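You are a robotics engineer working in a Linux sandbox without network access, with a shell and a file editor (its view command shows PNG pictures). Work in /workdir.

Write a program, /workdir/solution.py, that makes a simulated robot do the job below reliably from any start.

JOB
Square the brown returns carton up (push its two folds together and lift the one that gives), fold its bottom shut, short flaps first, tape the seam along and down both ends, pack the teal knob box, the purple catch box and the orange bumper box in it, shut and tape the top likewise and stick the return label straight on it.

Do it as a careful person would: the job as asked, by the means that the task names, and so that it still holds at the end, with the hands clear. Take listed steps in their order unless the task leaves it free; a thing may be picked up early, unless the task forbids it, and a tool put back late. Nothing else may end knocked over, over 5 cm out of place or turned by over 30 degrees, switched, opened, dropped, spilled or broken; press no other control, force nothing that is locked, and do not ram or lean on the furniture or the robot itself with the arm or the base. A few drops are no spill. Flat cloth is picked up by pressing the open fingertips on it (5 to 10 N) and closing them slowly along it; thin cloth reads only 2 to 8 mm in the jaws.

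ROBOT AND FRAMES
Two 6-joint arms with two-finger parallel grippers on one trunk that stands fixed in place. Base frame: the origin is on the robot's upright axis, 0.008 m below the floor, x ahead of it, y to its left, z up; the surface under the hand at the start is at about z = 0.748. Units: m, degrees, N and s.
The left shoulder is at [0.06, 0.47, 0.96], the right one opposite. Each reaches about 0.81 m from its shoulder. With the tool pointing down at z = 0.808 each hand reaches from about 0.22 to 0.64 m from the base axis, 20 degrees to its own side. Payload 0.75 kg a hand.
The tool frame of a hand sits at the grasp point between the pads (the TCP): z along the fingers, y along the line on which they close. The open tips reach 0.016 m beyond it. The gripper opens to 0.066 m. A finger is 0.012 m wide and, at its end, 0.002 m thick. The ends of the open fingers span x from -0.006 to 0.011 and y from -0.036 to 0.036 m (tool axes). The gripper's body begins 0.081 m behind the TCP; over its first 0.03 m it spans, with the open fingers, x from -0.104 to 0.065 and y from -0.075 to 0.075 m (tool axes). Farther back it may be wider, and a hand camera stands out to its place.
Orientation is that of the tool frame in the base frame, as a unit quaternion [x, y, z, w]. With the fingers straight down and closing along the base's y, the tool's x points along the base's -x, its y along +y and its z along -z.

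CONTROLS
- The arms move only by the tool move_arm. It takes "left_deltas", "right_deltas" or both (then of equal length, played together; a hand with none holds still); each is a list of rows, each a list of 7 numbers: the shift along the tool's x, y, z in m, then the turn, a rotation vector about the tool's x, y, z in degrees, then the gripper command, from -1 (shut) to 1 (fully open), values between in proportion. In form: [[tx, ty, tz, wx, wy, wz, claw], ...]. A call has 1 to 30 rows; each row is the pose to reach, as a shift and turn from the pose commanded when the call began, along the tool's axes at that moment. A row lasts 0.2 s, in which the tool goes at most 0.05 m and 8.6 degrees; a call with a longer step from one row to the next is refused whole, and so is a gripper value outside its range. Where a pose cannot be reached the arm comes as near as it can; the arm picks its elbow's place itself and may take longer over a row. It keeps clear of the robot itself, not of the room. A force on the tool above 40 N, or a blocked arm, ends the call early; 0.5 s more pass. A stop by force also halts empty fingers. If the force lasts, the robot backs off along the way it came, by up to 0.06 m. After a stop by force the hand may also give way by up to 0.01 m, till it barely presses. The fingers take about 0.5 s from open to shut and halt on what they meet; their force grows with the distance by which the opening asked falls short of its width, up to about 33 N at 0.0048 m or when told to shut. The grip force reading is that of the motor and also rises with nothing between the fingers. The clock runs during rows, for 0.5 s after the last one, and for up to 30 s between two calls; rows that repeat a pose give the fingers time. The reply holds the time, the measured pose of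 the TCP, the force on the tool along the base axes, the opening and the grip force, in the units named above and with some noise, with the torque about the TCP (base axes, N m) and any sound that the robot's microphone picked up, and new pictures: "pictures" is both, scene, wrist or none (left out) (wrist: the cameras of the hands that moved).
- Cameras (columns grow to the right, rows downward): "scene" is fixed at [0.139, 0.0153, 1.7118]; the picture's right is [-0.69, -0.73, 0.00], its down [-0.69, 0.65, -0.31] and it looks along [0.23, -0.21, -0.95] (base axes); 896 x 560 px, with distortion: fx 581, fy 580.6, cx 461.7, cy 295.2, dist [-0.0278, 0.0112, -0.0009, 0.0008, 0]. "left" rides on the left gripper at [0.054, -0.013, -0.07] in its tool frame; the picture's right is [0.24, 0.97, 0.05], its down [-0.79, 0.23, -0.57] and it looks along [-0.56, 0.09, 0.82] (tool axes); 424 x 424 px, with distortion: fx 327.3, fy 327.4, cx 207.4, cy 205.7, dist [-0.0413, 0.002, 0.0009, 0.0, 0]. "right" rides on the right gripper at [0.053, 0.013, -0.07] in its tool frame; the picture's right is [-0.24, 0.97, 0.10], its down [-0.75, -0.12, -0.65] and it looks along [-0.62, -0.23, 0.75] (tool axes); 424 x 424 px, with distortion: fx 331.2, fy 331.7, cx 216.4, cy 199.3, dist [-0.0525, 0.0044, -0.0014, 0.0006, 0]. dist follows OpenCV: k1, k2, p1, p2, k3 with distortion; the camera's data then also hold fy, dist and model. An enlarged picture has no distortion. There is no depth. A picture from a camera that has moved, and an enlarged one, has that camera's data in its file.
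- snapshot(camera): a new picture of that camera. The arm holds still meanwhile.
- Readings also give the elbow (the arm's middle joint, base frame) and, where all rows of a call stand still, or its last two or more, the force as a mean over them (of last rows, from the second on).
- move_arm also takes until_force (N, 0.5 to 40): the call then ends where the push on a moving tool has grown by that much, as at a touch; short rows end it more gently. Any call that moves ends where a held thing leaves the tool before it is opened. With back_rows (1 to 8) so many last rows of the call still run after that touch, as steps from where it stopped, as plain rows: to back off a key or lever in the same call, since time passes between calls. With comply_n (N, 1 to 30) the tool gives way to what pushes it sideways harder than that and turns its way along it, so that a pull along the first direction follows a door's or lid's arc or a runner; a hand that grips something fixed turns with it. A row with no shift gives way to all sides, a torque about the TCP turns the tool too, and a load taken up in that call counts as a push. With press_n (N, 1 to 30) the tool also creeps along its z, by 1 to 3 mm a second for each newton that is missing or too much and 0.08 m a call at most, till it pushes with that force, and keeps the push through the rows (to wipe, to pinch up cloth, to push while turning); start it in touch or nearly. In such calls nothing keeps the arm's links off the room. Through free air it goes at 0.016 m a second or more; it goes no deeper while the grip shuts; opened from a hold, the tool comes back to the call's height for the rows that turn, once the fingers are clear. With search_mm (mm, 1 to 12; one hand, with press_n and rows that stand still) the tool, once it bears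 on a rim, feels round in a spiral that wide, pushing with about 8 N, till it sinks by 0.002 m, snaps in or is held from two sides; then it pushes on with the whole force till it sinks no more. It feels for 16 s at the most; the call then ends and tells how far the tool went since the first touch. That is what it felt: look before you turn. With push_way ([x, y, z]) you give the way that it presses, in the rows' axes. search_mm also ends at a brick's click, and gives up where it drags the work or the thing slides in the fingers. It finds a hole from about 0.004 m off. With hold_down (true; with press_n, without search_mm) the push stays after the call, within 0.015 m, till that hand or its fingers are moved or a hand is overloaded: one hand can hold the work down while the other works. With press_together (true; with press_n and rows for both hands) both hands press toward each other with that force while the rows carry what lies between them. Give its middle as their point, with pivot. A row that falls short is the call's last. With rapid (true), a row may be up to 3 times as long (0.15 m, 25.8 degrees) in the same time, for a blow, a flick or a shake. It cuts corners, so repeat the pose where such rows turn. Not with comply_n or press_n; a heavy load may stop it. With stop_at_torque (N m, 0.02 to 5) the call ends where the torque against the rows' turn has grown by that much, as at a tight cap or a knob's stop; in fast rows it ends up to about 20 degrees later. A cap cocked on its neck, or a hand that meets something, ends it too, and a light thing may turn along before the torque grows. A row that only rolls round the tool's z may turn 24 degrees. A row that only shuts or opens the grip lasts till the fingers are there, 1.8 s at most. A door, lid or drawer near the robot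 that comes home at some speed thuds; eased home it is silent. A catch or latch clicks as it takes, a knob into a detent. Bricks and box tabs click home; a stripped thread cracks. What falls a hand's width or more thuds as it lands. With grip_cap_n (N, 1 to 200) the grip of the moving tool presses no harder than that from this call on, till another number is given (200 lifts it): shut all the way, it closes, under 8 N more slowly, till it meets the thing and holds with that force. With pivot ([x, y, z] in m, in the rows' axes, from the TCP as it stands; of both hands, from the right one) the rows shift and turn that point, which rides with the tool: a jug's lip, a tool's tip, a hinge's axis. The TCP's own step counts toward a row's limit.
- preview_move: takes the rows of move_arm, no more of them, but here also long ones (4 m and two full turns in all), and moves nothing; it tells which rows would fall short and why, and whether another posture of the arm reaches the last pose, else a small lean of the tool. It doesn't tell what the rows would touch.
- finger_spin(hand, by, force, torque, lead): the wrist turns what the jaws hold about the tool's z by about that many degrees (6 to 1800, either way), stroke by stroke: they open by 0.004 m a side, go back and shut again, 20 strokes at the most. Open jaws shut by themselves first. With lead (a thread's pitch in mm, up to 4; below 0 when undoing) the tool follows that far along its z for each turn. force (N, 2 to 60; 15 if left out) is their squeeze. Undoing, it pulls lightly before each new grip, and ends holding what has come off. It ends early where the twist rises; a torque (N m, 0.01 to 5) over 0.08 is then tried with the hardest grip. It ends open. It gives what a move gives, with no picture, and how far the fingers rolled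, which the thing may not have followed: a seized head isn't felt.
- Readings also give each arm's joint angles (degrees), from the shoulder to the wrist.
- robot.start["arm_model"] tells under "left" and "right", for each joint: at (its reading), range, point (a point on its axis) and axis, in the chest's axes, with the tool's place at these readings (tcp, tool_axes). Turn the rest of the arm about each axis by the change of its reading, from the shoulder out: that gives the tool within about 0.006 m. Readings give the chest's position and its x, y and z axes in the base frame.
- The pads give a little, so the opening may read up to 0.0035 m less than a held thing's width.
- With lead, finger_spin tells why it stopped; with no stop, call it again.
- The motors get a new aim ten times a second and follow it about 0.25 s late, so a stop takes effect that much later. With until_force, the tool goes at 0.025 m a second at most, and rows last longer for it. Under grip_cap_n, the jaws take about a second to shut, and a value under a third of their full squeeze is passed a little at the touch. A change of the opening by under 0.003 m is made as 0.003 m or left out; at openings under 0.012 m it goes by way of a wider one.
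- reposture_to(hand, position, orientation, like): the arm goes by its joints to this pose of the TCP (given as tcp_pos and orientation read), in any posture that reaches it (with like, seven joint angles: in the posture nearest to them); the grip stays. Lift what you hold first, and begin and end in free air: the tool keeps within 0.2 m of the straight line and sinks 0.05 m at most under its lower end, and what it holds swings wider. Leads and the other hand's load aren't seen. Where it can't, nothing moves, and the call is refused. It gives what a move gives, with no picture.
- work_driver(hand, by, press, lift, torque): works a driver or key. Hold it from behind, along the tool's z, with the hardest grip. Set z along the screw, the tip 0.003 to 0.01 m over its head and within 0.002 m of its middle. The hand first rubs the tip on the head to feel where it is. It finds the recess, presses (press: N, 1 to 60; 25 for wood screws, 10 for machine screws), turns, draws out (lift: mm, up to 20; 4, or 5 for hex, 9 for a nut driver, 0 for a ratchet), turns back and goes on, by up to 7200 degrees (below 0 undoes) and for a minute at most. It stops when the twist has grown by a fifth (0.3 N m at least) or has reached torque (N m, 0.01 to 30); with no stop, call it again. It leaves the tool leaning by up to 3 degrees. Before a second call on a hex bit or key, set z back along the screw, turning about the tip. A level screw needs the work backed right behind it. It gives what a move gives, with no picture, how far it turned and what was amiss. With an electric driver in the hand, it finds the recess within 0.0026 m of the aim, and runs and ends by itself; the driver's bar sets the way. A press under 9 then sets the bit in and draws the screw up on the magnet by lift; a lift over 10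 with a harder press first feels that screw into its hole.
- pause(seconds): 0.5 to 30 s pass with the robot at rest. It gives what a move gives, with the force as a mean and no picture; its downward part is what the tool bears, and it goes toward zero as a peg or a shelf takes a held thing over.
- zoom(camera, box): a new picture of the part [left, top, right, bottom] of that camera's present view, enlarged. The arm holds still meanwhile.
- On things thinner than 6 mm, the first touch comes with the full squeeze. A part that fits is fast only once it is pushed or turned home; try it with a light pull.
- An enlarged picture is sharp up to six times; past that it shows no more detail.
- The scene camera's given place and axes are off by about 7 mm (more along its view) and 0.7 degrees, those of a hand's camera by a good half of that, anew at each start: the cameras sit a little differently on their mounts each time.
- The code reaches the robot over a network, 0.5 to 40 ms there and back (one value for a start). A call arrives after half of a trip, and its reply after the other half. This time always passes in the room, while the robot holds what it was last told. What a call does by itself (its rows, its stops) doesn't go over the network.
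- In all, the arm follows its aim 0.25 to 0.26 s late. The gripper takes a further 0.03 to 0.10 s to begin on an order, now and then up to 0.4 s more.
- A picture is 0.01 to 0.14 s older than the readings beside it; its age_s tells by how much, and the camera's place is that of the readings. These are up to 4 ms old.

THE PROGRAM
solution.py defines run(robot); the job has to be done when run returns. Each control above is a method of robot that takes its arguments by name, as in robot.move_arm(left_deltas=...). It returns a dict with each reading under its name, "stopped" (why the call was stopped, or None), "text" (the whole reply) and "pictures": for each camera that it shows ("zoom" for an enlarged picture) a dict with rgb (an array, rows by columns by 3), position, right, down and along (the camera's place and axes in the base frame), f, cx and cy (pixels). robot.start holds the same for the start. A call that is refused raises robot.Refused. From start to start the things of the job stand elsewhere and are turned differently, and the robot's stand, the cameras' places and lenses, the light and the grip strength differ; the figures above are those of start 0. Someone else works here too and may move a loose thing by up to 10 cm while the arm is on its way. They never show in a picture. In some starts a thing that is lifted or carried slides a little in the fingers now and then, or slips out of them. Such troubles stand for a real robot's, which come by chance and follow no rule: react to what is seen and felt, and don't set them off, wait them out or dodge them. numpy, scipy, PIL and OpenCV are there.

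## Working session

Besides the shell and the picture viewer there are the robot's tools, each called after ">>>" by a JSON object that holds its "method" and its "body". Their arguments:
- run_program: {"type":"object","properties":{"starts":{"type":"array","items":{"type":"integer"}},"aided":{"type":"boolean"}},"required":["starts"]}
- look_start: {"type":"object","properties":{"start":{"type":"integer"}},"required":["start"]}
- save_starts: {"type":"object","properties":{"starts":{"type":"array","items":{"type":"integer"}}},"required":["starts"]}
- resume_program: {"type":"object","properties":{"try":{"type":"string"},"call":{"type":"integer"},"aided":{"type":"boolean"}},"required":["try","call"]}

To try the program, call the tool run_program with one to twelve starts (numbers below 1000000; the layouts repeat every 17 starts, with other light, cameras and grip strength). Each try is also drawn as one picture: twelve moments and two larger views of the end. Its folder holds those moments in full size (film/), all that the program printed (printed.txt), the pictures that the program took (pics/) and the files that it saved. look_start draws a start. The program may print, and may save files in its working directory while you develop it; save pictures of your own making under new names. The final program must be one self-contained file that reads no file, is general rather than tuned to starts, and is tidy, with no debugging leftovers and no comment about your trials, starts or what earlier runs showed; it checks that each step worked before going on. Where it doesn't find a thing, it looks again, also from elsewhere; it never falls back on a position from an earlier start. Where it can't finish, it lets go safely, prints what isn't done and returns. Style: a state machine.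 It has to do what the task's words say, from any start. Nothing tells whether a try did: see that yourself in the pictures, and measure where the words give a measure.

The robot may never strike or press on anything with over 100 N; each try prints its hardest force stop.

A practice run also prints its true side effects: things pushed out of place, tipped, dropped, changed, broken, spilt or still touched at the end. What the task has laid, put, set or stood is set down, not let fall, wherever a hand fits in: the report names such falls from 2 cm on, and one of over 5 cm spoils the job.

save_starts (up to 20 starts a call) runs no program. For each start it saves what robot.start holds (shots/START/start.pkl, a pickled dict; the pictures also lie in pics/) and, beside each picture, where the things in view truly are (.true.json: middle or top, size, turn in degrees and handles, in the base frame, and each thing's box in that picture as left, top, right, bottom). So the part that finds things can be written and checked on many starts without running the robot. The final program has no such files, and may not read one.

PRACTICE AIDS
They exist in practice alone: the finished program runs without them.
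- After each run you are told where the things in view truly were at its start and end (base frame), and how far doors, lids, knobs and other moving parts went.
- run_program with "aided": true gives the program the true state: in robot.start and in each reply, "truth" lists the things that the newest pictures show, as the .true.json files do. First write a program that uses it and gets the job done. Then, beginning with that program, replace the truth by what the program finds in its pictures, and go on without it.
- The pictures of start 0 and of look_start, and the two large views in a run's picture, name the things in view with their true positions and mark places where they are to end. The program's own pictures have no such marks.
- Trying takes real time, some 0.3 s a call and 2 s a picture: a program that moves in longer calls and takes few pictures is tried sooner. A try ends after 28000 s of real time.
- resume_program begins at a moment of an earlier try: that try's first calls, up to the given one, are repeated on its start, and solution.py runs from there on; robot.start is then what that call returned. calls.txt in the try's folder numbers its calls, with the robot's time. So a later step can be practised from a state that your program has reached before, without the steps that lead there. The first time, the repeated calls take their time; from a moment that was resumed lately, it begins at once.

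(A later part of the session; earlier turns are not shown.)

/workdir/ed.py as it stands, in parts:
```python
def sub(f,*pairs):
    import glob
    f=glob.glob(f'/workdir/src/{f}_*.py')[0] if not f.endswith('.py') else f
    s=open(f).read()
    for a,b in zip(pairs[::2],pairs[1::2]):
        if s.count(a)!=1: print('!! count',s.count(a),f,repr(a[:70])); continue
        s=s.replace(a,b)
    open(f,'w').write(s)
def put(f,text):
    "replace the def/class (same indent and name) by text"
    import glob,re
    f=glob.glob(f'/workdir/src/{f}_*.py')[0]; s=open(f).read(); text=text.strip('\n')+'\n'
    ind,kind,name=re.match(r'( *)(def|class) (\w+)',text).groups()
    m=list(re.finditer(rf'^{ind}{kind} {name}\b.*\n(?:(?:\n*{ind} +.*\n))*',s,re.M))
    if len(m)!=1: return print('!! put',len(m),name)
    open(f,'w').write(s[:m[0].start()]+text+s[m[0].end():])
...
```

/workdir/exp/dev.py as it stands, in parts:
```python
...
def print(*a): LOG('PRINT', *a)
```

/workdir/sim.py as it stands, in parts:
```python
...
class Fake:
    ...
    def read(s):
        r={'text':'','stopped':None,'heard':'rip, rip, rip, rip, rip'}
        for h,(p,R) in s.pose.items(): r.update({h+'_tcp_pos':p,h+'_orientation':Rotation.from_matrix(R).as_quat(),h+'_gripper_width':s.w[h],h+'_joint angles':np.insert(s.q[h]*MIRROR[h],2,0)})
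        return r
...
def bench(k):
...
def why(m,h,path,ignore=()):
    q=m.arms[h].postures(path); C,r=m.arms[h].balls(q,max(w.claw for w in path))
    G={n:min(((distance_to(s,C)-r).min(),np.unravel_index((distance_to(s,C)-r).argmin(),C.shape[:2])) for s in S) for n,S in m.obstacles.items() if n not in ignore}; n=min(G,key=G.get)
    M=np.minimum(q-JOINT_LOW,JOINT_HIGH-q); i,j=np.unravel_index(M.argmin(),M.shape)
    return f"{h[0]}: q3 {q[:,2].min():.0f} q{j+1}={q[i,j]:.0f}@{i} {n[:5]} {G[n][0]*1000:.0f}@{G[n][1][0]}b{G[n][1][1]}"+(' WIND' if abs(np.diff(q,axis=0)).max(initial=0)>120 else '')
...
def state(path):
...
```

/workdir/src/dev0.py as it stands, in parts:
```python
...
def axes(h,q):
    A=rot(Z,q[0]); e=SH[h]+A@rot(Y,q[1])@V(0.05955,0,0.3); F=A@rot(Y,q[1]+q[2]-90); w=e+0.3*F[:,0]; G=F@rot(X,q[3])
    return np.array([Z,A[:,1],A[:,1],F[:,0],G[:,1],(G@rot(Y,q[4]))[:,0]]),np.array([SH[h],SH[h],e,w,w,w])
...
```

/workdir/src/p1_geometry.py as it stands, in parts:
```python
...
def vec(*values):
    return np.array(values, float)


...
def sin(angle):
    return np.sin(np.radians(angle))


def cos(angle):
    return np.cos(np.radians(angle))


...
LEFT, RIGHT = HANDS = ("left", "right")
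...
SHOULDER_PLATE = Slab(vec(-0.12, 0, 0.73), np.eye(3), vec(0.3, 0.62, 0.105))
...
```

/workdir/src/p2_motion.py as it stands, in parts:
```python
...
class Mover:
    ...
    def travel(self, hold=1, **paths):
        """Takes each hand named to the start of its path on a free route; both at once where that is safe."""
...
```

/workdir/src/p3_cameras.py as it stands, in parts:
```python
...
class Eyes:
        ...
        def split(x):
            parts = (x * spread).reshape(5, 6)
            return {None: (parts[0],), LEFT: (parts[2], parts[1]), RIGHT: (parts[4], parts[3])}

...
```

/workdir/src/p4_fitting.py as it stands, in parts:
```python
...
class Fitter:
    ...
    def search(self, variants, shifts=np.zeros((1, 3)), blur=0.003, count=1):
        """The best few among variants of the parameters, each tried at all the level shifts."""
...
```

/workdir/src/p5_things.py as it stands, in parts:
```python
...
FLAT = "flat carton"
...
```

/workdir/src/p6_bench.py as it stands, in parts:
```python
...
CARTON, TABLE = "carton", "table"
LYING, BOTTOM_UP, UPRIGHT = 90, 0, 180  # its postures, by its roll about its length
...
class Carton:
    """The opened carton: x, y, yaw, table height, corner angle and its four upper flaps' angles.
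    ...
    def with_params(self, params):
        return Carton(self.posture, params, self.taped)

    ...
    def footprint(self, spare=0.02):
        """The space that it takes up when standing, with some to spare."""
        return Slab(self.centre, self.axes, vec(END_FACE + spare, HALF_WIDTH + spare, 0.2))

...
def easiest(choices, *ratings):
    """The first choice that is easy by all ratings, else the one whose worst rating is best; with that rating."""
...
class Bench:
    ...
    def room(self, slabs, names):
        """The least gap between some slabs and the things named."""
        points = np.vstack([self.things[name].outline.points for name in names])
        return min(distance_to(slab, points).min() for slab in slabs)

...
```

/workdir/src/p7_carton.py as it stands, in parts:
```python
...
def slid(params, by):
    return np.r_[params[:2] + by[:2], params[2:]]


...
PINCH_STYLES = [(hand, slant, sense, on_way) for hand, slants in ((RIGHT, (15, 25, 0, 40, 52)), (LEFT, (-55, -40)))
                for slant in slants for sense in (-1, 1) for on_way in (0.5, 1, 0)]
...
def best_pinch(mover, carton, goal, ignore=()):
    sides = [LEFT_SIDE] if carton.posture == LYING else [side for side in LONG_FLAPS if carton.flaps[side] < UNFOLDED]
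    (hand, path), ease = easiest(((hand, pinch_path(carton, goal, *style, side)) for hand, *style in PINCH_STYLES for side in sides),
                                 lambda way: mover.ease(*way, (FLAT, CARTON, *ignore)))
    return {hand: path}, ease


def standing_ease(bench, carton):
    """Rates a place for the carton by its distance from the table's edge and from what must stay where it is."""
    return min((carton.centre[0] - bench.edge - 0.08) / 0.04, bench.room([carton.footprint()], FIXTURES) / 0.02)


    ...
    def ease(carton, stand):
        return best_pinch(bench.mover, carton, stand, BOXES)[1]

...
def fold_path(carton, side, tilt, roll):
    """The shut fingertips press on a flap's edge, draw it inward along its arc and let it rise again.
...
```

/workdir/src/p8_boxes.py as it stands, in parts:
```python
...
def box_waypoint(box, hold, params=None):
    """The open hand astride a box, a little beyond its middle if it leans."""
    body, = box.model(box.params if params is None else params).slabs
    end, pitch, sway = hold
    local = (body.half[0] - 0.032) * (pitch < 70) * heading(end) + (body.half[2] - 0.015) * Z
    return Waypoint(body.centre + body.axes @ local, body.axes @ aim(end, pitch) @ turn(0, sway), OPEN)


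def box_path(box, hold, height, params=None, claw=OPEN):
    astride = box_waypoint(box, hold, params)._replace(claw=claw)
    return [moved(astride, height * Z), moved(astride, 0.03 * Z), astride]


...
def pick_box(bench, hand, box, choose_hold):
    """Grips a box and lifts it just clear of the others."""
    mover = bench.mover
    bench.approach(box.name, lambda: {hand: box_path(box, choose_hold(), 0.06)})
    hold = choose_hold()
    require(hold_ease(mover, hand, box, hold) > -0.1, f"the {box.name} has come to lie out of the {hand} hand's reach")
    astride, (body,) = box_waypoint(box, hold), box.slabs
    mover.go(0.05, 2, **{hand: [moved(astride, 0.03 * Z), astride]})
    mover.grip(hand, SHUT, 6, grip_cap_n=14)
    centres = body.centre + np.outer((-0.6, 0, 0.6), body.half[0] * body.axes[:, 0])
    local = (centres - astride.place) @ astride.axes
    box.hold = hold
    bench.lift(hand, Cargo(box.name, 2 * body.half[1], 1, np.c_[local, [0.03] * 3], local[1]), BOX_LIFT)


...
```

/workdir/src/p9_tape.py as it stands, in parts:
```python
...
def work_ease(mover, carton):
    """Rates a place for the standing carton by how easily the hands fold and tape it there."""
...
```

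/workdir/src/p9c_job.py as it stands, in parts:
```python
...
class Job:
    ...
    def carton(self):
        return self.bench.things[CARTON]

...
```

View /workdir/v/a.jpg

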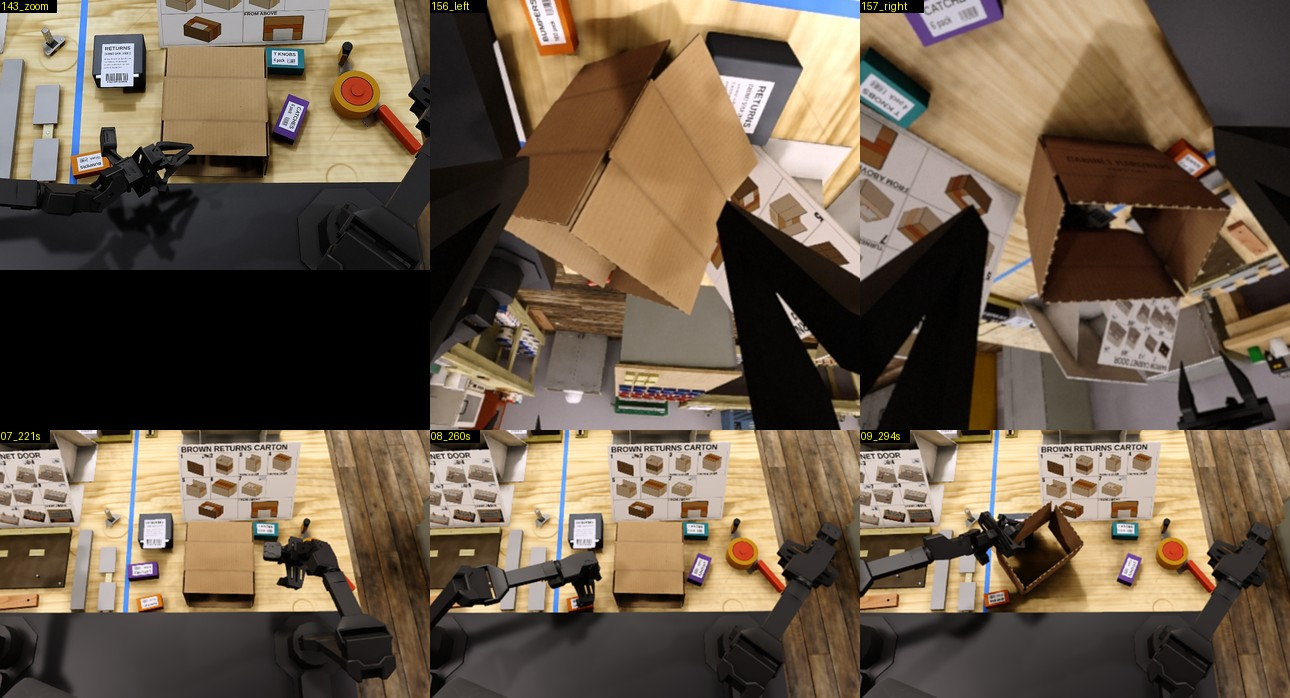

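```bash
cd /workdir && sed -n '172,236p;252,312p' src/p7_carton.py; grep -n "shift\|stand \|spot" runs/091_start236/log.txt | cut -c1-150
```

```text
               RIGHT: [(azimuth, pitch, sense) for pitch in (35, 45, 25, 60) for azimuth in (90, 115) for sense in (1, -1)]}
PINCH_STYLES = [(hand, slant, sense, on_way) for hand, slants in ((RIGHT, (15, 25, 0, 40, 52)), (LEFT, (-55, -40)))
                for slant in slants for sense in (-1, 1) for on_way in (0.5, 1, 0)]


def pinch_path(carton, goal, slant, sense, on_way, side=LEFT_SIDE):
    """The way of a hand that takes the carton by a long flap, lifts it, swings it up if it lies, and sets it down."""
    hinge, axes = carton.hinge(side)
    fingers = carton.axes @ vec(-sin(slant), 0, -cos(slant))
    hand, dipped = (frame(fingers - dip * Z, sense * axes[:, 0]) for dip in (0, 0.3 * (carton.posture == LYING)))
    pinch = hinge + (FLAP - 0.022) * axes[:, 2] - hand @ PAD_MIDDLE
    stations = [(0, carton.centre[2] + 0.055, 0), (on_way / 2, goal.centre[2] + 0.03, 0.05)]
    stations += [(on_way, goal.centre[2] + 0.05, share) for share in (0.1, 0.3, 0.5, 0.7, 0.9)]
    stations += [(1, goal.centre[2] + up, share) for up, share in ((0.045, 0.92), (0.008, 0.95), (0, 1))]
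    path = [Waypoint(pinch - back * dipped[:, 2] + up * Z, dipped, 0.2)
            for back, up in ((0.034 / cos(slant), 0.04), (0.034 / cos(slant), -0.004), (0, 0.002))]
    for way, height, share in stations:
        centre, yaw = carton.toward(goal, way, height)
        turned = turn(2, yaw - carton.yaw) @ to_matrix(share * (goal.posture - carton.posture) * carton.along)
        path.append(Waypoint(centre + turned @ (pinch - carton.centre), turned @ hand, SHUT))
    return path + [moved(path[-1], 0.036 * Z)._replace(claw=0.2)]


def best_pinch(mover, carton, goal, ignore=()):
    sides = [LEFT_SIDE] if carton.posture == LYING else [side for side in LONG_FLAPS if carton.flaps[side] < UNFOLDED]
    (hand, path), ease = easiest(((hand, pinch_path(carton, goal, *style, side)) for hand, *style in PINCH_STYLES for side in sides),
                                 lambda way: mover.ease(*way, (FLAT, CARTON, *ignore)))
    return {hand: path}, ease


def standing_ease(bench, carton):
    """Rates a place for the carton by its distance from the table's edge and from what must stay where it is."""
    return min((carton.centre[0] - bench.edge - 0.08) / 0.04, bench.room([carton.footprint()], FIXTURES) / 0.02)


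def nearest_stand(bench, near, posture, yaws, room, *eases):
    """The carton standing at a free place, as near to another (x, y, yaw) as the work there allows.

    For a place, `yaws` gives the ways to turn it, `room` the slabs that the work takes up and `eases` how easy it is.
    """
    grid = itertools.product(np.arange(0.3, 0.56, 0.015), np.arange(-0.29, -0.05, 0.015))
    spots = [near] + [vec(x, y, yaw) for x, y in grid for yaw in yaws(vec(x, y, 0))]
    spots.sort(key=lambda spot: np.linalg.norm((spot - near) / (1, 1, 500)))
    stand, rating = easiest((Carton(posture, vec(*spot, bench.table, 90, 0, 0, 0, 0)) for spot in spots),
                            functools.partial(standing_ease, bench), lambda carton: bench.box_ease(room(carton)), *eases)
    LOG("spot", stand.params[:3], rating)
    require(rating > 0, "there is no good place for the carton")
    return stand


def next_stand(bench, goal):
    """The goal if one hand can carry the carton there, else a place on the way."""
    def ease(carton, stand):
        return best_pinch(bench.mover, carton, stand, BOXES)[1]

    carton = bench.things[CARTON]
    LOG("pinch", ease(carton, goal))
    if ease(carton, goal) > (0.45 if carton.posture == LYING else 0.1):
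        return goal
    return nearest_stand(bench, goal.params[:3], goal.posture, lambda _: (-50, -80), lambda stand: [stand.footprint()],
                         functools.partial(ease, carton), lambda stand: ease(stand, goal) + 0.4)


def carry_by_flap(bench, goal):
    """Stands the open carton at a place with one hand; between two, the bare tube would fold up."""

def fingers_on(point, inward, wish, sense):
    """The pose of shut fingers on a face, leaning from `inward` toward the direction wished for.

    Their tips hold best with the whole edge on the face, so they lean about that edge.
    """
    edge = unit(np.cross(inward, wish))
    along = to_matrix(45 * edge) @ inward
    axes = frame(along, sense * np.cross(along, edge))
    return point - axes @ PAD_MIDDLE, axes


def on_wall(side, centre, yaw, force, azimuth, pitch, sense):
    inward = -heading(yaw + 90 * side)
    depth = END_FACE if side in SHORT_FLAPS else HALF_WIDTH + BOARD
    return Waypoint(*fingers_on(centre - (depth + 0.002) * inward, inward, aim(azimuth, pitch)[:, 2], sense), SHUT, force * inward)


def in_and_out(path):
    """A path on which a hand bears on a wall, with the way up to the wall and away from it."""
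    first, last = (moved(waypoint, -0.02 * unit(waypoint.force)) for waypoint in (path[0], path[-1]))
    return [moved(first, 0.07 * Z - 0.02 * unit(path[0].force)), first, moved(path[0], NOUGHT), *path,
            moved(path[-1], NOUGHT), moved(last, 0.01 * Z), moved(last, 0.06 * Z - 0.01 * unit(path[-1].force))]


def sliding_path(hand, style, carton, goal, walls):
    """The way of a hand that bears on its wall while the carton is slid over the table."""
    return in_and_out([on_wall(walls[hand], *carton.toward(goal, share, carton.centre[2]), SLIDE_FORCE, *style)
                       for share in (0, 0.5, 1)])


def turning_path(hand, style, carton):
    """The way of a hand that bears on an end wall while the carton is lifted, turned over and set down.

    The shut right fingers are a pivot. The open left ones drive the roll; they hold only when about square to the wall.
    """
    foot = carton.params[[0, 1, 3]]
    stations = [(carton.centre[2] - foot[2], 0, 0, force) for force in (3, 7, CLAMP_FORCE)]
    stations += [(0.175, share, 0, CLAMP_FORCE) for share in np.linspace(0, 1, 9)]
    stations += [(HALF_HEIGHT + up, 1, dip, CLAMP_FORCE) for up, dip in ((0.047, 0), (0.004, 20))]
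    path = []
    for height, share, dip, force in stations:
        if hand == RIGHT:
            path.append(on_wall(FAR_END, foot + height * Z, carton.yaw, force, *style))
        else:
            axes = aim(carton.yaw, dip, 180 * share - 90)
            point = foot + height * Z - (END_FACE + 0.002) * carton.along + CLAMP_OPENING / 2 * (Z + aim(carton.yaw, dip)[:, 0])
            path.append(Waypoint(point - axes @ PAD_MIDDLE, axes, claw_for(CLAMP_OPENING), force * carton.along))
    return in_and_out(path)


def best_pair(mover, way, *details, ignore=()):
    """Paths of a kind for both hands on opposite walls, and how easy they are."""
    paths, eases = {}, {}
    for hand in HANDS:
        styles = WALL_STYLES[hand][:1] if hand == LEFT and way is turning_path else WALL_STYLES[hand]
        paths[hand], eases[hand] = easiest((way(hand, style, *details) for style in styles),
                                           lambda path: mover.ease(hand, path, (FLAT, CARTON, *ignore)))
    return paths, min(eases.values())


13:[28 44] shift teal knob box (0.225 -0.315 -90 0 0) 0.69 ['right']
41:[91 186] spot (0.360 -0.170 -35) 0.61
43:[91 186] spot (0.345 -0.095 -50) 0.386
44:[91 186] shift purple catch box (-0.000 -0.450 60 0 0) 0.868 ['right']
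47:[104 246] shift orange bumper box (0.015 0.045 0 0 0) 0.795 ['left']
```

```bash
cd /workdir && python3 - <<'E'
import re,glob,numpy as np,json
for d in sorted(glob.glob('runs/08[679]*')+glob.glob('runs/09*')):
    L=open(d+'/log.txt').read().split('\n'); spot=None
    Rd={r[0]:r for r in map(json.loads,open(d+'/readings.txt'))}
    for l in L:
        if m:=re.search(r'\] spot \((.*?)\)',l): spot=np.array(m[1].split(),float); n=sum('] spot' in x for x in L[:L.index(l)+1])
        if spot is not None and (m:=re.search(r'\[(\d+).*\] carton \((.*?)\).* t(\d+)',l)) and int(m[3])>30:
            c=np.array(m[2].split(),float)[:3]; a=np.radians(spot[2]); e=c-spot
            k=max(i for i in Rd if i<int(m[1]) and min(Rd[i][3],Rd[i][6])<0.005); h=Rd[k][3]<0.005
            print(d[5:].replace('start',''),n,'LR'[not h],spot,'al %.0f ac %.0f yaw %.0f'%(1000*(e[0]*np.cos(a)+e[1]*np.sin(a)),1000*(-e[0]*np.sin(a)+e[1]*np.cos(a)),e[2]),Rd[k][2 if h else 5][2],re.findall(r'[A-Z]{2}=\S+',l)); break
E
python3 ed.py room footprint easiest; cat DRY dry.py | head -70
```

```text
086_10 2 R [  0.435  -0.185 -80.   ] al -12 ac 0 yaw 0 0.3 ['LW=85']
086_3 1 R [  0.345  -0.165 -33.   ] al -13 ac -0 yaw -1 -2.0 ['LW=80']
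087_1 2 R [  0.39   -0.215 -50.   ] al -8 ac 0 yaw -1 0.1 ['LW=89']
087_2 1 L [  0.345  -0.165 -33.   ] al 13 ac 5 yaw 8 5.2 ['LW=85']
087_4 1 L [  0.345  -0.155 -32.   ] al -10 ac -16 yaw 4 -4.0 ['LW=79']
087_9 1 R [  0.345  -0.165 -33.   ] al -9 ac -1 yaw 0 -1.8 ['LW=84']
089_204 1 R [  0.345  -0.2   -37.   ] al -7 ac -6 yaw 0 6.2 ['FT=2', 'LW=89']
089_209 1 R [  0.36  -0.17 -35.  ] al -1 ac -1 yaw -1 0.4 ['LT=5', 'LW=89']
089_210 1 R [  0.33   -0.185 -33.   ] al -2 ac 3 yaw 0 2.0 ['LW=87']
089_211 2 L [  0.42  -0.14 -50.  ] al 9 ac 21 yaw 12 11.2 ['FT=4', 'LW=83']
089_215 1 R [  0.345  -0.165 -33.   ] al -8 ac -1 yaw 0 -1.8 ['LW=90']
089_216 1 R [  0.36  -0.17 -35.  ] al -3 ac -2 yaw 0 -2.5 ['LW=90']
089_220 2 L [  0.39   -0.155 -50.   ] al 8 ac 19 yaw 10 11.2 ['FT=5', 'LW=82']
090_209 1 R [  0.36  -0.17 -35.  ] al -3 ac -2 yaw -1 0.2 ['LW=90']
090_211 2 L [  0.42  -0.14 -50.  ] al 10 ac 20 yaw 10 11.7 ['FT=4', 'LW=82']
090_215 1 R [  0.345  -0.165 -33.   ] al -7 ac -4 yaw 0 -0.5 ['LW=90']
090_216 1 R [  0.36  -0.17 -35.  ] al -2 ac -0 yaw 0 -2.9 ['FT=2', 'LW=90']
090_220 2 L [  0.39   -0.155 -50.   ] al 8 ac 19 yaw 9 11.6 ['FT=4', 'LW=84']
090_231 2 R [  0.435  -0.185 -80.   ] al -14 ac -1 yaw 0 -0.2 ['LW=85']
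090_234 2 R [  0.405  -0.245 -50.   ] al -6 ac -0 yaw 0 -0.4 ['LW=89']
090_236 2 R [  0.36  -0.17 -50.  ] al -9 ac 1 yaw 0 -2.1 ['LW=88']
091_204 1 R [  0.345  -0.2   -37.   ] al -5 ac -7 yaw 0 5.5 ['FT=2', 'LW=90']
091_211 2 L [  0.42  -0.14 -50.  ] al 9 ac 22 yaw 12 12.5 ['FT=3', 'LW=83']
091_220 2 L [  0.39   -0.155 -50.   ] al 6 ac 15 yaw 8 10.6 ['FT=4', 'LW=84']
091_236 2 L [  0.345  -0.095 -50.   ] al 3 ac 31 yaw 0 18.4 ['BT=-25', 'LW=85']
    def room(self, slabs, names):
        """The least gap between some slabs and the things named."""
        points = np.vstack([self.things[name].outline.points for name in names])
        return min(distance_to(slab, points).min() for slab in slabs)

    def room(params):
        origin, axes = pose_of(params)
        points = origin + level_grid((-1, -1), (1.1, 1.1), 1, 0.4).reshape(-1, 3) * box.slabs[0].half @ axes.T
        inside = min(cv2.pointPolygonTest(bench.own_area, (float(x), float(y)), True) for x, y, _ in points[::5])
        return min(1 + inside / 0.03, (points[:, 0].min() - bench.edge) / 0.01,
                   min(distance_to(slab, np.vstack([points, points + 0.06 * Z])).min() for slab in neighbours) / 0.012)

    def footprint(self, spare=0.02):
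        """The space that it takes up when standing, with some to spare."""
        return Slab(self.centre, self.axes, vec(END_FACE + spare, HALF_WIDTH + spare, 0.2))

def easiest(choices, *ratings):
    """The first choice that is easy by all ratings, else the one whose worst rating is best; with that rating."""
    best, best_ease = None, -np.inf
    for choice in choices:
        ease = np.inf
        for rate in ratings:
            if ease > best_ease:
                ease = min(ease, rate(choice))
        if ease > best_ease:
            best, best_ease = choice, ease
        if best_ease >= 0.6:
            break
    return best, best_ease

#!/bin/bash
cd /workdir; ./dry.sh "$@" | grep -v "^    \(shift\|spot\|pinch\|drag\)" | tr -s ' \n' ' ' | sed 's/LAYOUT/\n/g; s/robot s//g'; echo
# dry.py k0 step [STOP]: kinematic dry run of the whole job
exec(open('/workdir/sim.py').read())
import traceback
S={}; W={}; IM=[]
def SPOT(*a): pass
def LOG(*a):
    if a[0]=='spot' and S.get(c:=sys._getframe(2).f_code.co_name)!=str(a): S[c]=str(a); print('    spot',sys._getframe(2).f_code.co_name[:4],a[1][:3],round(a[2],1))
    elif a[0]=='shift': print('    shift',a[1][:4],a[2][:3],round(a[3],1),a[4][0])
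    elif a[0] in ('reach','pinch'): print('   ',*a)
    elif a[0]=='drag' and a[1].any(): print('   ',*a)
def sighted_grip(b,g): return g
_go=Mover.go
def go(m,speed=0.12,hold=1,**P):
    for h,p in P.items():
        ig=(FLAT,TABLE,CARTON,'unknown')+{'TAKE_GUN':(GUN,),'RETURN_GUN':(GUN,),'TAKE_LABEL':(LABEL,),'PACK':BOXES,'MAKE_ROOM':BOXES,'SET_IN_PLACE':BOXES}.get(state.name,())
        e=m.ease(h,p,ig)
        if e<W.get(h,(0.25,))[0]: W[h]=(e,why(m,h,p,ig))
    _go(m,speed,hold,**P)
Mover.go=go
for k in (eval(sys.argv[1]) if len(sys.argv)>1 else LAYS):
    b=bench(k); job=Job.__new__(Job); job.__init__(Fake()); job.mover,job.bench=b.mover,b; r=b.mover.robot; job.gun_home=job.gun_left_at=b.things[GUN].params; state=State.MAKE_ROOM; print('LAYOUT',k); W.clear(); t0=time.time(); n=0; IM=[plot(b,title=f'{k}')]
    try:
        while state!=State.DONE:
            t=time.time(); new=getattr(job,state.name.lower())()
            r.warn+=[w[1] for w in W.values()]; W.clear()
            if r.warn or time.time()-t>15: print('   ',state.name,r.warn,round(time.time()-t)); r.warn=[]
            if state.name in('MAKE_ROOM','SET_IN_PLACE') and (not IM or (plot(b)[30:]!=IM[-1][30:]).mean()>0.01): IM.append(plot(b,title=f'{k} {state.name} {job.to_do[0]}'))
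            state=new; n+=1; assert n<80
    except Exception as e: print('    FAIL',state.name,r.warn,' < '.join(f.name+':'+str(f.lineno) for f in traceback.extract_tb(e.__traceback__)[:0:-1]),repr(e))
    IM.append(plot(b,title=f'{k} {state.name}'))
    IM=IM[:9]; IM+=[IM[0]*0+255]*(-len(IM)%3); cv2.imwrite(f'v/lay{k}.png',np.vstack([np.hstack([i[:,60:520] for i in IM[j:j+3]]) for j in range(0,len(IM),3)]))
    print('    robot s',round(r.t),'cpu',round(time.time()-t0))
```

```bash
cd /workdir && cat > _e.py <<'E'
from ed import *
sub('p7','''    def ease(carton, stand):
        return best_pinch(bench.mover, carton, stand, BOXES)[1]
''','''    def ease(carton, stand):
        swung = stand.with_params(slid(stand.params, SWING_OUT * stand.across * (carton.posture == LYING)))
        return min(best_pinch(bench.mover, carton, stand, BOXES)[1], bench.room([swung.footprint()], FIXTURES) / 0.02)
''','''

def pinch_path(''','''SWING_OUT = 0.035  # how far the foot of a carton that is stood up may hang out to its left side

def pinch_path(''')
s=open('src/p7_carton.py').read()
s=s.replace("for on_way in (0.5, 1, 0)]\nSWING_OUT = 0.035  # how far the foot of a carton that is stood up may hang out to its left side\n\ndef","for on_way in (0.5, 1, 0)]\nSWING_OUT = 0.035  # how far the foot of a carton that is stood up may hang out to its left side\n\n\ndef")
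open('src/p7_carton.py','w').write(s)
sub('p8','''    astride, (body,) = box_waypoint(box, hold), box.slabs
''','''    astride, (body,) = box_waypoint(box, hold), box.slabs
    mover.travel(**{hand: box_path(box, hold, 0.06)})
''')
E
./B DONE; grep -n -B2 -A4 "^SWING_OUT" src/p7_carton.py | cut -c1-100; sed -i 's/^def sighted_grip(b,g): return g/def sighted_grip(b,g): return g\ndef sight_gun(b): pass/' dry.py; cat dry.sh; time ./dry.sh 2>&1 | grep -v "^    \(shift\|pinch\|drag\)" | tr -s ' \n' ' ' | sed 's/LAYOUT/\n/g; s/robot s//g; s/spot //g'
```

```text
built
173-PINCH_STYLES = [(hand, slant, sense, on_way) for hand, slants in ((RIGHT, (15, 25, 0, 40, 52)), 
174-                for slant in slants for sense in (-1, 1) for on_way in (0.5, 1, 0)]
175:SWING_OUT = 0.035  # how far the foot of a carton that is stood up may hang out to its left side
176-
177-
178-def pinch_path(carton, goal, slant, sense, on_way, side=LEFT_SIDE):
179-    """The way of a hand that takes the carton by a long flap, lifts it, swings it up if it lies
#!/bin/bash
cd /workdir; export OMP_NUM_THREADS=1 OPENBLAS_NUM_THREADS=1; L=${1:-LAYS}
python3 dry.py "$L[0::2]" > /tmp/o0 2>&1 & python3 dry.py "$L[1::2]" > /tmp/o1 2>&1; wait; cat /tmp/o0 /tmp/o1 | cut -c1-260

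 0 work [ 0.345 -0.2 -36.548] 0.6 turn [ 0.42 -0.275 -67. ] 0.6 work [ 0.36 -0.2 -38.013] 0.6  1024 cpu 13 
 2 work [ 0.345 -0.165 -33. ] 0.6 turn [ 0.375 -0.17 -80. ] 0.6 work [ 0.36 -0.17 -35. ] 0.6 PACK ['l: q3 134 q3=139@0 shoul -4@0b18'] 9  1073 cpu 27 
 4 MAKE_ROOM ['l: q3 80 q6=-151@1 retur 3@1b7'] 3 work [ 0.345 -0.155 -32.138] 0.6 turn [ 0.375 -0.155 -80. ] 0.6 work [ 0.375 -0.155 -35. ] 0.6 TAPE ['l: q3 70 q2=47@3 orang 4@3b0 WIND'] 1  1100 cpu 42 
 6 work [ 0.33 -0.185 -33.452] 0.6 turn [ 0.375 -0.29 -80. ] 0.6 work [ 0.375 -0.185 -37.862] 0.6  1038 cpu 14 
 8 work [ 0.345 -0.165 -33. ] 0.6 turn [ 0.375 -0.185 -80. ] 0.6 work [ 0.36 -0.17 -35. ] 0.6  1106 cpu 31 
 10 work [ 0.435 -0.185 -42.765] 0.6 next [ 0.435 -0.185 -80. ] 0.6 turn [ 0.465 -0.2 -55. ] 0.6 work [ 0.435 -0.155 -39.97 ] 0.6  1102 cpu 37 
 12 work [ 0.36 -0.17 -35. ] 0.6 next [ 0.36 -0.17 -50. ] 0.6 turn [ 0.42 -0.185 -67. ] 0.6 work [ 0.36 -0.185 -36.469] 0.6  1115 cpu 18 
 14 work [ 0.345 -0.165 -33. ] 0.6 turn [ 0.375 -0.17 -80. ] 0.6 work [ 0.36 -0.17 -35. ] 0.6 PACK ['r: q3 49 q2=62@1 retur 32@1b3'] 8  1077 cpu 30 
 16 work [ 0.39 -0.17 -37.726] 0.6 next [ 0.39 -0.14 -50. ] 0.6 turn [ 0.435 -0.2 -67. ] 0.6 PACK [] 24  1078 cpu 41 
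 1 work [ 0.39 -0.17 -37.726] 0.6 next [ 0.39 -0.215 -50. ] 0.6 turn [ 0.465 -0.185 -55. ] 0.6 PACK [] 25 PACK [] 26  1103 cpu 67 
 3 work [ 0.345 -0.165 -33. ] 0.6 turn [ 0.375 -0.2 -80. ] 0.6 work [ 0.375 -0.17 -36.397] 0.6  1102 cpu 28 
 5 work [ 0.36 -0.17 -35. ] 0.5 turn [ 0.435 -0.245 -67. ] 0.6 work [ 0.375 -0.17 -36.397] 0.6 PACK ['l: q3 61 q2=54@1 retur -0@1b2'] 1 TAPE ['l: q3 65 q2=50@3 orang 2@3b0 WIND'] 1  1055 cpu 24 
 7 work [ 0.42 -0.17 -40.194] 0.6 next [ 0.42 -0.125 -50. ] 0.6 turn [ 0.465 -0.17 -55. ] 0.6  1123 cpu 33 
 9 work [ 0.345 -0.165 -33. ] 0.6 turn [ 0.375 -0.17 -80. ] 0.5 work [ 0.36 -0.17 -35. ] 0.6  1082 cpu 24 
 11 work [ 0.345 -0.165 -33. ] 0.6 turn [ 0.375 -0.215 -80. ] 0.6 work [ 0.36 -0.185 -36.469] 0.6  1085 cpu 25 
 13 MAKE_ROOM ['l: q3 74 q2=48@1 retur -0@1b2'] 7 work [ 0.405 -0.17 -38.991] 0.6 next [ 0.405 -0.23 -50. ] 0.6 turn [ 0.465 -0.23 -55. ] 0.6 PACK [] 26 PACK [] 21  1106 cpu 70 
 15 work [ 0.36 -0.17 -35. ] 0.6 next [ 0.3 -0.125 -50. ] 0.4 SET_IN_PLACE ['l: q3 61 q6=-169@0 shoul -0@1b3'] 25 turn [ 0.375 -0.2 -80. ] 0.5 work [ 0.375 -0.17 -36.397] 0.6 TAPE ['l: q3 66 q2=51@3 orang 4@3b0 WIND'] 1  1123 cpu 51 
real	5m24.685s
user	9m37.318s
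sys	0m0.277s
```

```bash
cd /workdir && grep -n "SHOULDER_PLATE =" src/*.py; cat sim.py | sed -n '1,200p' | grep -n -A12 "^def why\|^def state" | cut -c1-220; python3 - <<'E'
exec(open('/workdir/sim.py').read())
job=state('runs/091_start236/state_091.pkl'); b=job.bench; m=b.mover; c=job.carton; print(c.params[:3],b.edge)
goal=Carton(BOTTOM_UP,vec(0.36,-0.17,-35,b.table,90,0,0,0,0))
for yaw in (-35,-50,-65,-80):
  print(yaw)
  for x in (0.315,0.33,0.345,0.36):
    o=[]
    for y in (-0.2,-0.17,-0.155,-0.14,-0.125,-0.11):
        s=Carton(BOTTOM_UP,vec(x,y,yaw,b.table,90,0,0,0,0)); p,e=best_pinch(m,c,s,BOXES)
        sw=s.with_params(slid(s.params,SWING_OUT*s.across))
        o.append(f"{list(p)[0][0]}{e:.1f}/{b.room([sw.footprint()],FIXTURES)/0.02:.1f}/{standing_ease(b,s):.1f}")
    print(x,*o)
s=Carton(BOTTOM_UP,vec(0.36,-0.17,-50,b.table,90,0,0,0,0))
for h in HANDS:
    p,e=easiest((pinch_path(c,s,*st) for hh,*st in PINCH_STYLES if hh==h),lambda p:m.ease(h,p,(FLAT,CARTON,*BOXES))); print(e,why(m,h,p,(FLAT,CARTON,*BOXES)))
E
```

```text
src/p1_geometry.py:123:SHOULDER_PLATE = Slab(vec(-0.12, 0, 0.73), np.eye(3), vec(0.3, 0.62, 0.105))
39:def why(m,h,path,ignore=()):
40-    q=m.arms[h].postures(path); C,r=m.arms[h].balls(q,max(w.claw for w in path))
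41-    G={n:min(((distance_to(s,C)-r).min(),np.unravel_index((distance_to(s,C)-r).argmin(),C.shape[:2])) for s in S) for n,S in m.obstacles.items() if n not in ignore}; n=min(G,key=G.get)
42-    M=np.minimum(q-JOINT_LOW,JOINT_HIGH-q); i,j=np.unravel_index(M.argmin(),M.shape)
43-    return f"{h[0]}: q3 {q[:,2].min():.0f} q{j+1}={q[i,j]:.0f}@{i} {n[:5]} {G[n][0]*1000:.0f}@{G[n][1][0]}b{G[n][1][1]}"+(' WIND' if abs(np.diff(q,axis=0)).max(initial=0)>120 else '')
44-Mover.closing_in=lambda m:0
45-def plot(b,extra=(),title=''):
46-    im=np.full((330,600,3),255,np.uint8); px=lambda p:np.c_[(0.45-np.array(p)[...,1])*500,(0.8-np.array(p)[...,0])*500].astype(np.int32)
47-    def poly(s,c):
48-        P=s.centre+np.array(list(itertools.product((-1,1),repeat=3)))*s.half@s.axes.T; cv2.polylines(im,[cv2.convexHull(px(P))],True,c,1,cv2.LINE_AA)
49-    for n,S in b.mover.obstacles.items():
50-        for s in S: poly(s,{TEAL:(160,160,0),PURPLE:(200,0,160),ORANGE:(0,130,255),'unknown':(200,200,200),GUN:(0,0,200)}.get(n,(0,0,0)))
51-    for s in extra: poly(s,(0,180,0))
--
53:def state(path):
54-    import io
55-    class U(pickle.Unpickler):
56-        def persistent_load(s,k):
57-            if k[0]=='robot': return None
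58-            if k[0]=='g': return globals()[k[1]]
59-            if k[0]=='img': return np.zeros(k[1],np.uint8)
60-            t=things_of_the_job()[k[1]]; t.params=k[2]; return t
61-    return U(open(path,'rb')).load()[2]
62-def looks_bare(*a): return False
63-def sighted_label(b,up):
64-    x,y,z=label_hold(b.things[CARTON],up*LABEL_HOVER).place; return vec(x,y,b.things[CARTON].yaw,z,0,0)
65-def sight_gun(b): pass
[  0.345  -0.215 -92.74 ] 0.20149290046565604
-35
0.315 r0.4/3.2/0.8 r0.4/2.6/0.8 r0.4/2.0/0.8 r0.4/1.4/0.8 r0.4/0.8/0.8 l0.2/0.2/0.8
0.33 r0.4/2.4/1.2 r0.4/2.2/1.2 r0.4/1.6/1.2 r0.4/1.0/1.2 r0.1/0.3/1.2 l0.2/-0.3/1.2
0.345 r0.4/1.7/1.6 r0.4/1.7/1.6 r0.4/1.1/1.6 r0.2/0.5/1.6 l-0.1/-0.1/1.6 l0.2/-0.7/1.1
0.36 r0.4/0.9/1.9 r0.4/0.9/1.9 r0.3/0.7/1.9 r-0.2/0.1/1.9 l-0.1/-0.5/1.2 l0.2/-1.1/0.6
-50
0.315 r0.4/3.1/0.8 r0.4/2.4/0.8 r0.4/1.9/0.8 r0.4/1.4/0.8 r0.4/0.9/0.8 r0.4/0.4/0.8
0.33 r0.4/2.4/1.2 r0.4/1.8/1.2 r0.4/1.3/1.2 r0.4/0.8/1.2 r0.4/0.3/1.2 r0.4/-0.1/1.2
0.345 r0.4/1.6/1.6 r0.4/1.2/1.6 r0.4/0.7/1.6 r0.4/0.2/1.6 l0.4/-0.2/1.5 l0.4/-0.7/1.0
0.36 r0.4/0.9/2.0 r0.4/0.6/2.0 r0.4/0.1/1.9 r0.3/-0.3/1.4 l0.4/-0.8/0.9 l0.4/-1.3/0.5
-65
0.315 r0.4/2.0/0.8 r0.4/1.4/0.8 r0.4/1.1/0.8 r0.4/0.8/0.8 r0.4/0.5/0.8 l0.4/0.1/0.8
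0.33 r0.4/1.4/1.2 r0.4/0.7/1.2 r0.4/0.4/1.2 r0.4/0.1/1.2 r0.4/-0.2/1.2 l0.4/-0.5/1.2
0.345 r0.4/0.7/1.6 r0.4/0.1/1.6 r0.4/-0.3/1.5 r0.4/-0.6/1.2 r0.4/-0.9/0.9 r0.4/-1.2/0.5
0.36 r0.4/0.2/1.8 r0.4/-0.6/1.1 r0.4/-0.9/0.8 r0.4/-1.3/0.5 r0.4/-1.6/0.2 r0.4/-1.9/-0.1
-80
0.315 r0.4/1.2/0.8 r0.4/-0.1/0.8 r0.4/-0.2/0.8 r0.4/-0.3/0.8 r0.4/-0.5/0.8 l0.4/-0.6/0.8
0.33 r0.4/0.8/1.2 r0.4/-0.2/0.9 r0.4/-0.8/0.8 r0.4/-1.1/0.7 r0.4/-1.2/0.6 r0.4/-1.3/0.4
0.345 r0.4/0.2/1.6 r0.4/-0.2/0.3 r0.4/-0.8/0.1 r0.4/-1.5/-0.1 r0.4/-1.9/-0.2 r0.4/-2.1/-0.3
0.36 r0.4/0.2/1.1 r0.4/-0.9/0.1 r0.4/-1.0/-0.5 r0.4/-1.5/-0.8 r0.4/-2.1/-0.9 r0.4/-2.7/-1.0
-0.4466665840326745 l: q3 43 q3=43@9 shoul 6@2b8
0.3834715289000893 r: q3 60 q3=166@5 shoul 6@2b8
```

```bash
cd /workdir && cat > _e.py <<'E'
from ed import *
import glob
f=[p for p in glob.glob('src/p*.py') if 'def easiest' in open(p).read()][0][4:6]
put(f,'''def easiest(choices, *ratings):
    """The first choice that is easy by all ratings, else the first whose worst rating is about the best; with that rating."""
    best, best_ease = None, -np.inf
    for choice in choices:
        ease, to_beat = np.inf, best_ease + 0.04
        for rate in ratings:
            if ease > to_beat:
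                ease = min(ease, rate(choice))
        if ease > to_beat:
            best, best_ease = choice, ease
        if best_ease >= 0.6:
            break
    return best, best_ease
''')
put('p7','''def standing_ease(bench, carton):
    """Rates a place for the carton by its distance from the table's edge, the robot and what must stay where it is."""
    back = carton.centre - abs(carton.axes[0]) @ carton.footprint(0).half * X
    return min((carton.centre[0] - bench.edge - 0.08) / 0.04, (back - SHOULDER_PLATE.centre - SHOULDER_PLATE.half)[0] / 0.02,
               bench.room([carton.footprint()], FIXTURES) / 0.02)
''')
E
./B DONE; sed -i '/^def sight_gun(b): pass/d' dry.py; grep -n "STATE\|FAIL\|spot" runs/090_start209/log.txt | tail -32 | cut -c1-150; sed -n '/^def fold_path/,$p' src/p7_carton.py
```

```text
built
235:[502 915] ==== STATE FOLD_SHORT
243:[519 941] ==== STATE SET_IN_PLACE
244:[519 941] ==== STATE CREASE_SHORT
248:[533 973] ==== STATE SET_IN_PLACE
249:[533 973] ==== STATE FOLD_SHORT
257:[550 1001] ==== STATE SET_IN_PLACE
258:[550 1001] ==== STATE CREASE_SHORT
262:[564 1034] ==== STATE SET_IN_PLACE
263:[564 1034] ==== STATE FOLD_LONG
269:[574 1050] FAIL go<fold_flap<fold_long Setback('the move was stopped: stopped in row 6 (right hand): the force on the tool passed its limit at 40 
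272:[575 1050] ==== STATE RECOVER
274:[585 1060] ==== STATE SET_IN_PLACE
275:[585 1060] ==== STATE FOLD_LONG
281:[595 1078] FAIL go<fold_flap<fold_long Setback('the move was stopped: stopped in row 6 (right hand): the force on the tool passed its limit at 40 
284:[596 1078] ==== STATE RECOVER
286:[606 1088] ==== STATE SET_IN_PLACE
287:[606 1088] ==== STATE FOLD_LONG
293:[616 1107] FAIL go<fold_flap<fold_long Setback('the move was stopped: stopped in row 6 (right hand): the force on the tool passed its limit at 40 
296:[617 1107] ==== STATE RECOVER
298:[627 1117] ==== STATE SET_IN_PLACE
305:[654 1147] FAIL play_on<play_on<play_on<go<go<carry_between<slide<set_in_place Setback('a move fell short')
308:[655 1147] ==== STATE RECOVER
311:[669 1162] ==== STATE SET_IN_PLACE
312:[669 1162] ==== STATE FOLD_LONG
318:[679 1182] FAIL go<fold_flap<fold_long Setback('the move was stopped: stopped in row 5 (right hand): the force on the tool passed its limit at 40 
321:[680 1182] ==== STATE RECOVER
323:[690 1192] ==== STATE SET_IN_PLACE
324:[690 1192] ==== STATE FOLD_LONG
330:[700 1210] FAIL go<fold_flap<fold_long Setback('the move was stopped: stopped in row 6 (right hand): the force on the tool passed its limit at 40 
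333:[701 1210] ==== STATE RECOVER
334:[707 1216] ==== STATE WITHDRAW
335:[708 1220] ==== STATE DONE
def fold_path(carton, side, tilt, roll):
    """The shut fingertips press on a flap's edge, draw it inward along its arc and let it rise again.

    Fingers that must be tilted outward to reach the edge are set upright on the way.
    """
    hinge, axes = carton.hinge(side)
    out, start = axes[:, 0], min(carton.flaps[side], 60)

    def on_edge(angle):
        hand = aim(azimuth_of(out), 90 - np.interp(angle, (0, 50), (tilt, min(tilt, 0))), roll)
        tip = hinge + axes @ turn(1, -angle) @ vec(BOARD / 2, 0, FLAP) + np.interp(angle, (35, 80), (0, 0.003)) * out
        force = -np.interp(angle, (20, 60), (11, 4.2)) * Z - np.interp(angle - start, (0, 10, 35), (0, 2.5, 0)) * out
        return Waypoint(tip - hand @ PAD_MIDDLE, hand, SHUT, force)

    path = [on_edge(angle) for angle in np.linspace(start, 98 if side in SHORT_FLAPS else 95, 10)]
    return [moved(path[0], 0.025 * Z), moved(path[0], 0.005 * Z), *path,
            *(moved(on_edge(angle), up * Z) for angle, up in ((70, 0), (50, 0.002), (45, 0.035)))]


def crease_path(carton, side, lean):
    """The open fingers go down astride an end wall, along its flap's arc, and pinch the flap against it."""
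    hinge, axes = carton.hinge(side)
    out = axes[:, 0]
    hand = frame(0.27 * out + lean * carton.across - Z, -carton.along)
    middle = hinge - 0.014 * out + 0.025 * carton.across
    return [Waypoint(middle + height * Z + outward * out, hand, claw) for height, outward, claw in
            ((0.1, 0.016, OPEN), (0.046, 0.016, OPEN), (0.026, 0.005, OPEN), (0.005, 0.001, OPEN), (-0.02, 0, OPEN),
             (-0.03, 0, 0.4), (-0.038, 0.003, 0.1))]


def best_fold(mover, carton, side):
    paths = (fold_path(carton, side, tilt, roll) for tilt in (0, -6, 6, -12, 10, 14, 18, 22) for roll in (180, 0))
    return easiest(paths, lambda path: mover.ease(RIGHT, path[::2], (FLAT, CARTON)) + 0.15)


def fold_flap(bench, side):
    mover = bench.mover
    path = bench.approach(CARTON, lambda: {RIGHT: best_fold(mover, bench.things[CARTON], side)[0]})[RIGHT]
    mover.go(0.05, 2, right=path[:2])
    LOG("  hover", mover.error(RIGHT), path[0].axes[2, 2])
    path = [waypoint._replace(place=waypoint.place - 0.8 * mover.error(RIGHT)) for waypoint in path]
    mover.go(0.05, 2, right=path[1:3])
    TRACE(mover, bench, True, bench.things[CARTON].top())
    require(mover.error(RIGHT)[2] > -0.007 or bench.things[CARTON].flaps[side] > 5, "the fingers have missed a flap's edge")
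    for part in (path[3:6], path[6:12], path[12:]):
        mover.go(0.05, 2, right=part)
        TRACE(mover, bench, True, bench.things[CARTON].top())
    bench.note(CARTON, bench.things[CARTON].with_flaps([side], 48))
    require(bench.look(CARTON, step_back=True, flaps=[side]).flaps[side] >= HALF_FOLDED, "a flap has sprung back")


def crease_flap(bench, side):
    mover = bench.mover
    path = bench.approach(CARTON, lambda: {RIGHT: easiest(
        (crease_path(bench.things[CARTON], side, lean) for lean in (0.2, 0.35)),
        lambda path: mover.ease(RIGHT, path, [CARTON]))[0]})[RIGHT]
    mover.go(0.05, 0, right=path)
    with contextlib.suppress(Setback):  # the robot takes the flap's giving way for a lost hold
        mover.grip(RIGHT, -0.35, 4)
    mover.wait(1.5)
    TRACE(mover, bench, True, path[0].place)
    mover.grip(RIGHT, path[-2].claw, 1)
    mover.go(0.05, right=path[-2::-1])
    bench.note(CARTON, bench.things[CARTON].with_flaps([side], 92))
    require(bench.look(CARTON, step_back=True, flaps=[side]).flaps[side] >= FOLDED, "a short flap has sprung back")
```

```bash
cd /workdir && grep "spot" runs/090_start209/log.txt | cut -c1-100; sed -n '263,270p;298,306p' runs/090_start209/log.txt | cut -c1-230; python3 - <<'E'
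import json
for l in open('/workdir/runs/090_start209/kp.txt'):
    r=json.loads(l)
    if 566<r[5]<574 or 645<r[5]<655 and r[0]=='right': print(r[5],r[0][0],[round(x) for x in r[1]],[round(x) for x in r[2]],r[3])
exec(open('/workdir/sim.py').read())
job=state('runs/090_start209/state_564.pkl'); b=job.bench; m=b.mover; c=job.carton; print(c.params,job.flaps,m.arms[RIGHT].offset)
for tilt in (0,10,14,18,22,28,34):
  for roll in (180,0):
    p=fold_path(c,job.flaps[0],tilt,roll); print(tilt,roll,round(m.ease(RIGHT,p[::2],(FLAT,CARTON)),2),why(m,RIGHT,p,(FLAT,CARTON)))
print(work_ease(m,c))
E
```

```text
[88 173] spot (0.360 -0.170 -35) 0.53
[374 684] spot (0.435 -0.245 -67) 0.61
[410 742] spot (0.360 -0.185 -36) 0.61
[564 1034] ==== STATE FOLD_LONG
[568 1042] carton (0.364 -0.183 -36 0.738 90 85 1.387 80 0.038) 0.412 | BB=90 LB=90 LT=80 LW=90 RB=90 RT=82 [0.409, -0.123, 0.787] y-37.0 t90
[569 1044]   hover (-0.000 0.001 0.000) -1
[571 1047] T [-1,1,-2] [-1,1,0] | BB=90 BT=2 LB=90 LT=80 LW=90 RB=90 RT=82 [0.409, -0.123, 0.787] y-37.0 t90
[573 1049] T [-1,1,-2] [0,-2,6] | BB=90 BT=21 LB=90 LT=81 LW=90 RB=90 RT=82 [0.419, -0.114, 0.787] y-37.0 t90
[574 1050]   !! {'stopped': 'stopped in row 6 (right hand): the force on the tool passed its limit at 40 N (the readings are from after the stop); the commanded pose is now the measured one', 'stopped in row 6 (right hand)': 'the 
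[574 1050] FAIL go<fold_flap<fold_long Setback('the move was stopped: stopped in row 6 (right hand): the force on the tool passed its limit at 40 N (the readings are from after the stop); t
[575 1050] T | BB=90 BT=22 LB=90 LT=82 LW=90 RB=90 RT=83 [0.435, -0.097, 0.787] y-37.0 t90
[627 1117] ==== STATE SET_IN_PLACE
[631 1128] carton (0.440 -0.098 -37 0.738 90 83 0.960 84 8) 0.402 | BT=10 LB=90 LT=80 LW=90 RB=90 RT=82 [0.488, -0.041, 0.787] y-38.0 t90
[635 1134] T [7,3,1] [-1,-3,3] | BB=90 BT=10 FB=90 LB=90 LT=80 LW=90 RB=90 RT=82 [0.465, -0.072, 0.788] y-40.0 t90
[637 1136] T [4,1,1] [-3,-3,3] | BB=90 BT=10 FB=90 LB=90 LT=80 LW=90 RB=90 RT=82 [0.434, -0.101, 0.788] y-39.0 t90
[638 1137]   !! {'left hand out of reach, approached as far as the arm can': "row 2 (row 2: the arm would meet the robot's body; short by 0.004 m and 0.0 degrees)"}
[647 1142]   !! {'left hand out of reach, approached as far as the arm can': "row 3 (row 3: the arm would meet the robot's body; short by 0.008 m and 1.0 degrees)"}
[652 1146]   !! {'left hand out of reach, approached as far as the arm can': "row 3 (row 3: the arm would meet the robot's body; short by 0.008 m and 1.0 degrees)"}
[654 1147] FAIL play_on<play_on<play_on<go<go<carry_between<slide<set_in_place Setback('a move fell short')
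[655 1147] T | BB=90 BT=10 FB=90 LB=90 LT=80 LW=90 RB=90 RT=82 [0.44, -0.103, 0.787] y-41.0 t90
569 r [41, 2, 112, 0, 67, -14] [41, 2, 112, 0, 67, -13] [0.8, 0.7, 2.7]
570 r [40, 3, 113, 0, 66, -14] [41, 3, 113, 0, 66, -14] [3.1, 2.6, 19.5]
572 r [42, 11, 104, 0, 66, -12] [42, 9, 104, 0, 67, -12] [-10.2, -9.9, 20.5]
[  0.364  -0.182 -36.441   0.738  90.399  84.762   1.24   83.081  -0.24 ] [3, 1] [ 0.529 -0.304 -0.148 -0.005 -0.461  0.111]
0 180 1 r: q3 99 q2=22@11 orang 18@11b0
0 0 0.44 r: q3 100 q6=170@11 orang 18@11b0
10 180 1 r: q3 98 q5=81@0 orang 18@11b0
10 0 0.44 r: q3 99 q6=170@11 orang 18@11b0
14 180 1 r: q3 97 q5=85@0 orang 18@11b0
14 0 0.42 r: q3 99 q6=170@2 orang 18@11b0
18 180 1 r: q3 95 q5=90@0 orang 18@11b0
18 0 0.36 r: q3 97 q6=170@2 orang 18@11b0
22 180 1 r: q3 92 q5=94@0 orang 18@11b0
22 0 0.32 r: q3 94 q6=171@2 orang 18@11b0
28 180 1 r: q3 88 q5=100@0 orang 18@11b0
28 0 0.27 r: q3 89 q6=171@2 orang 18@11b0
34 180 1 r: q3 84 q5=106@0 orang 18@11b0
34 0 0.25 r: q3 85 q6=171@2 orang 18@11b0
0.6756769887171494
```

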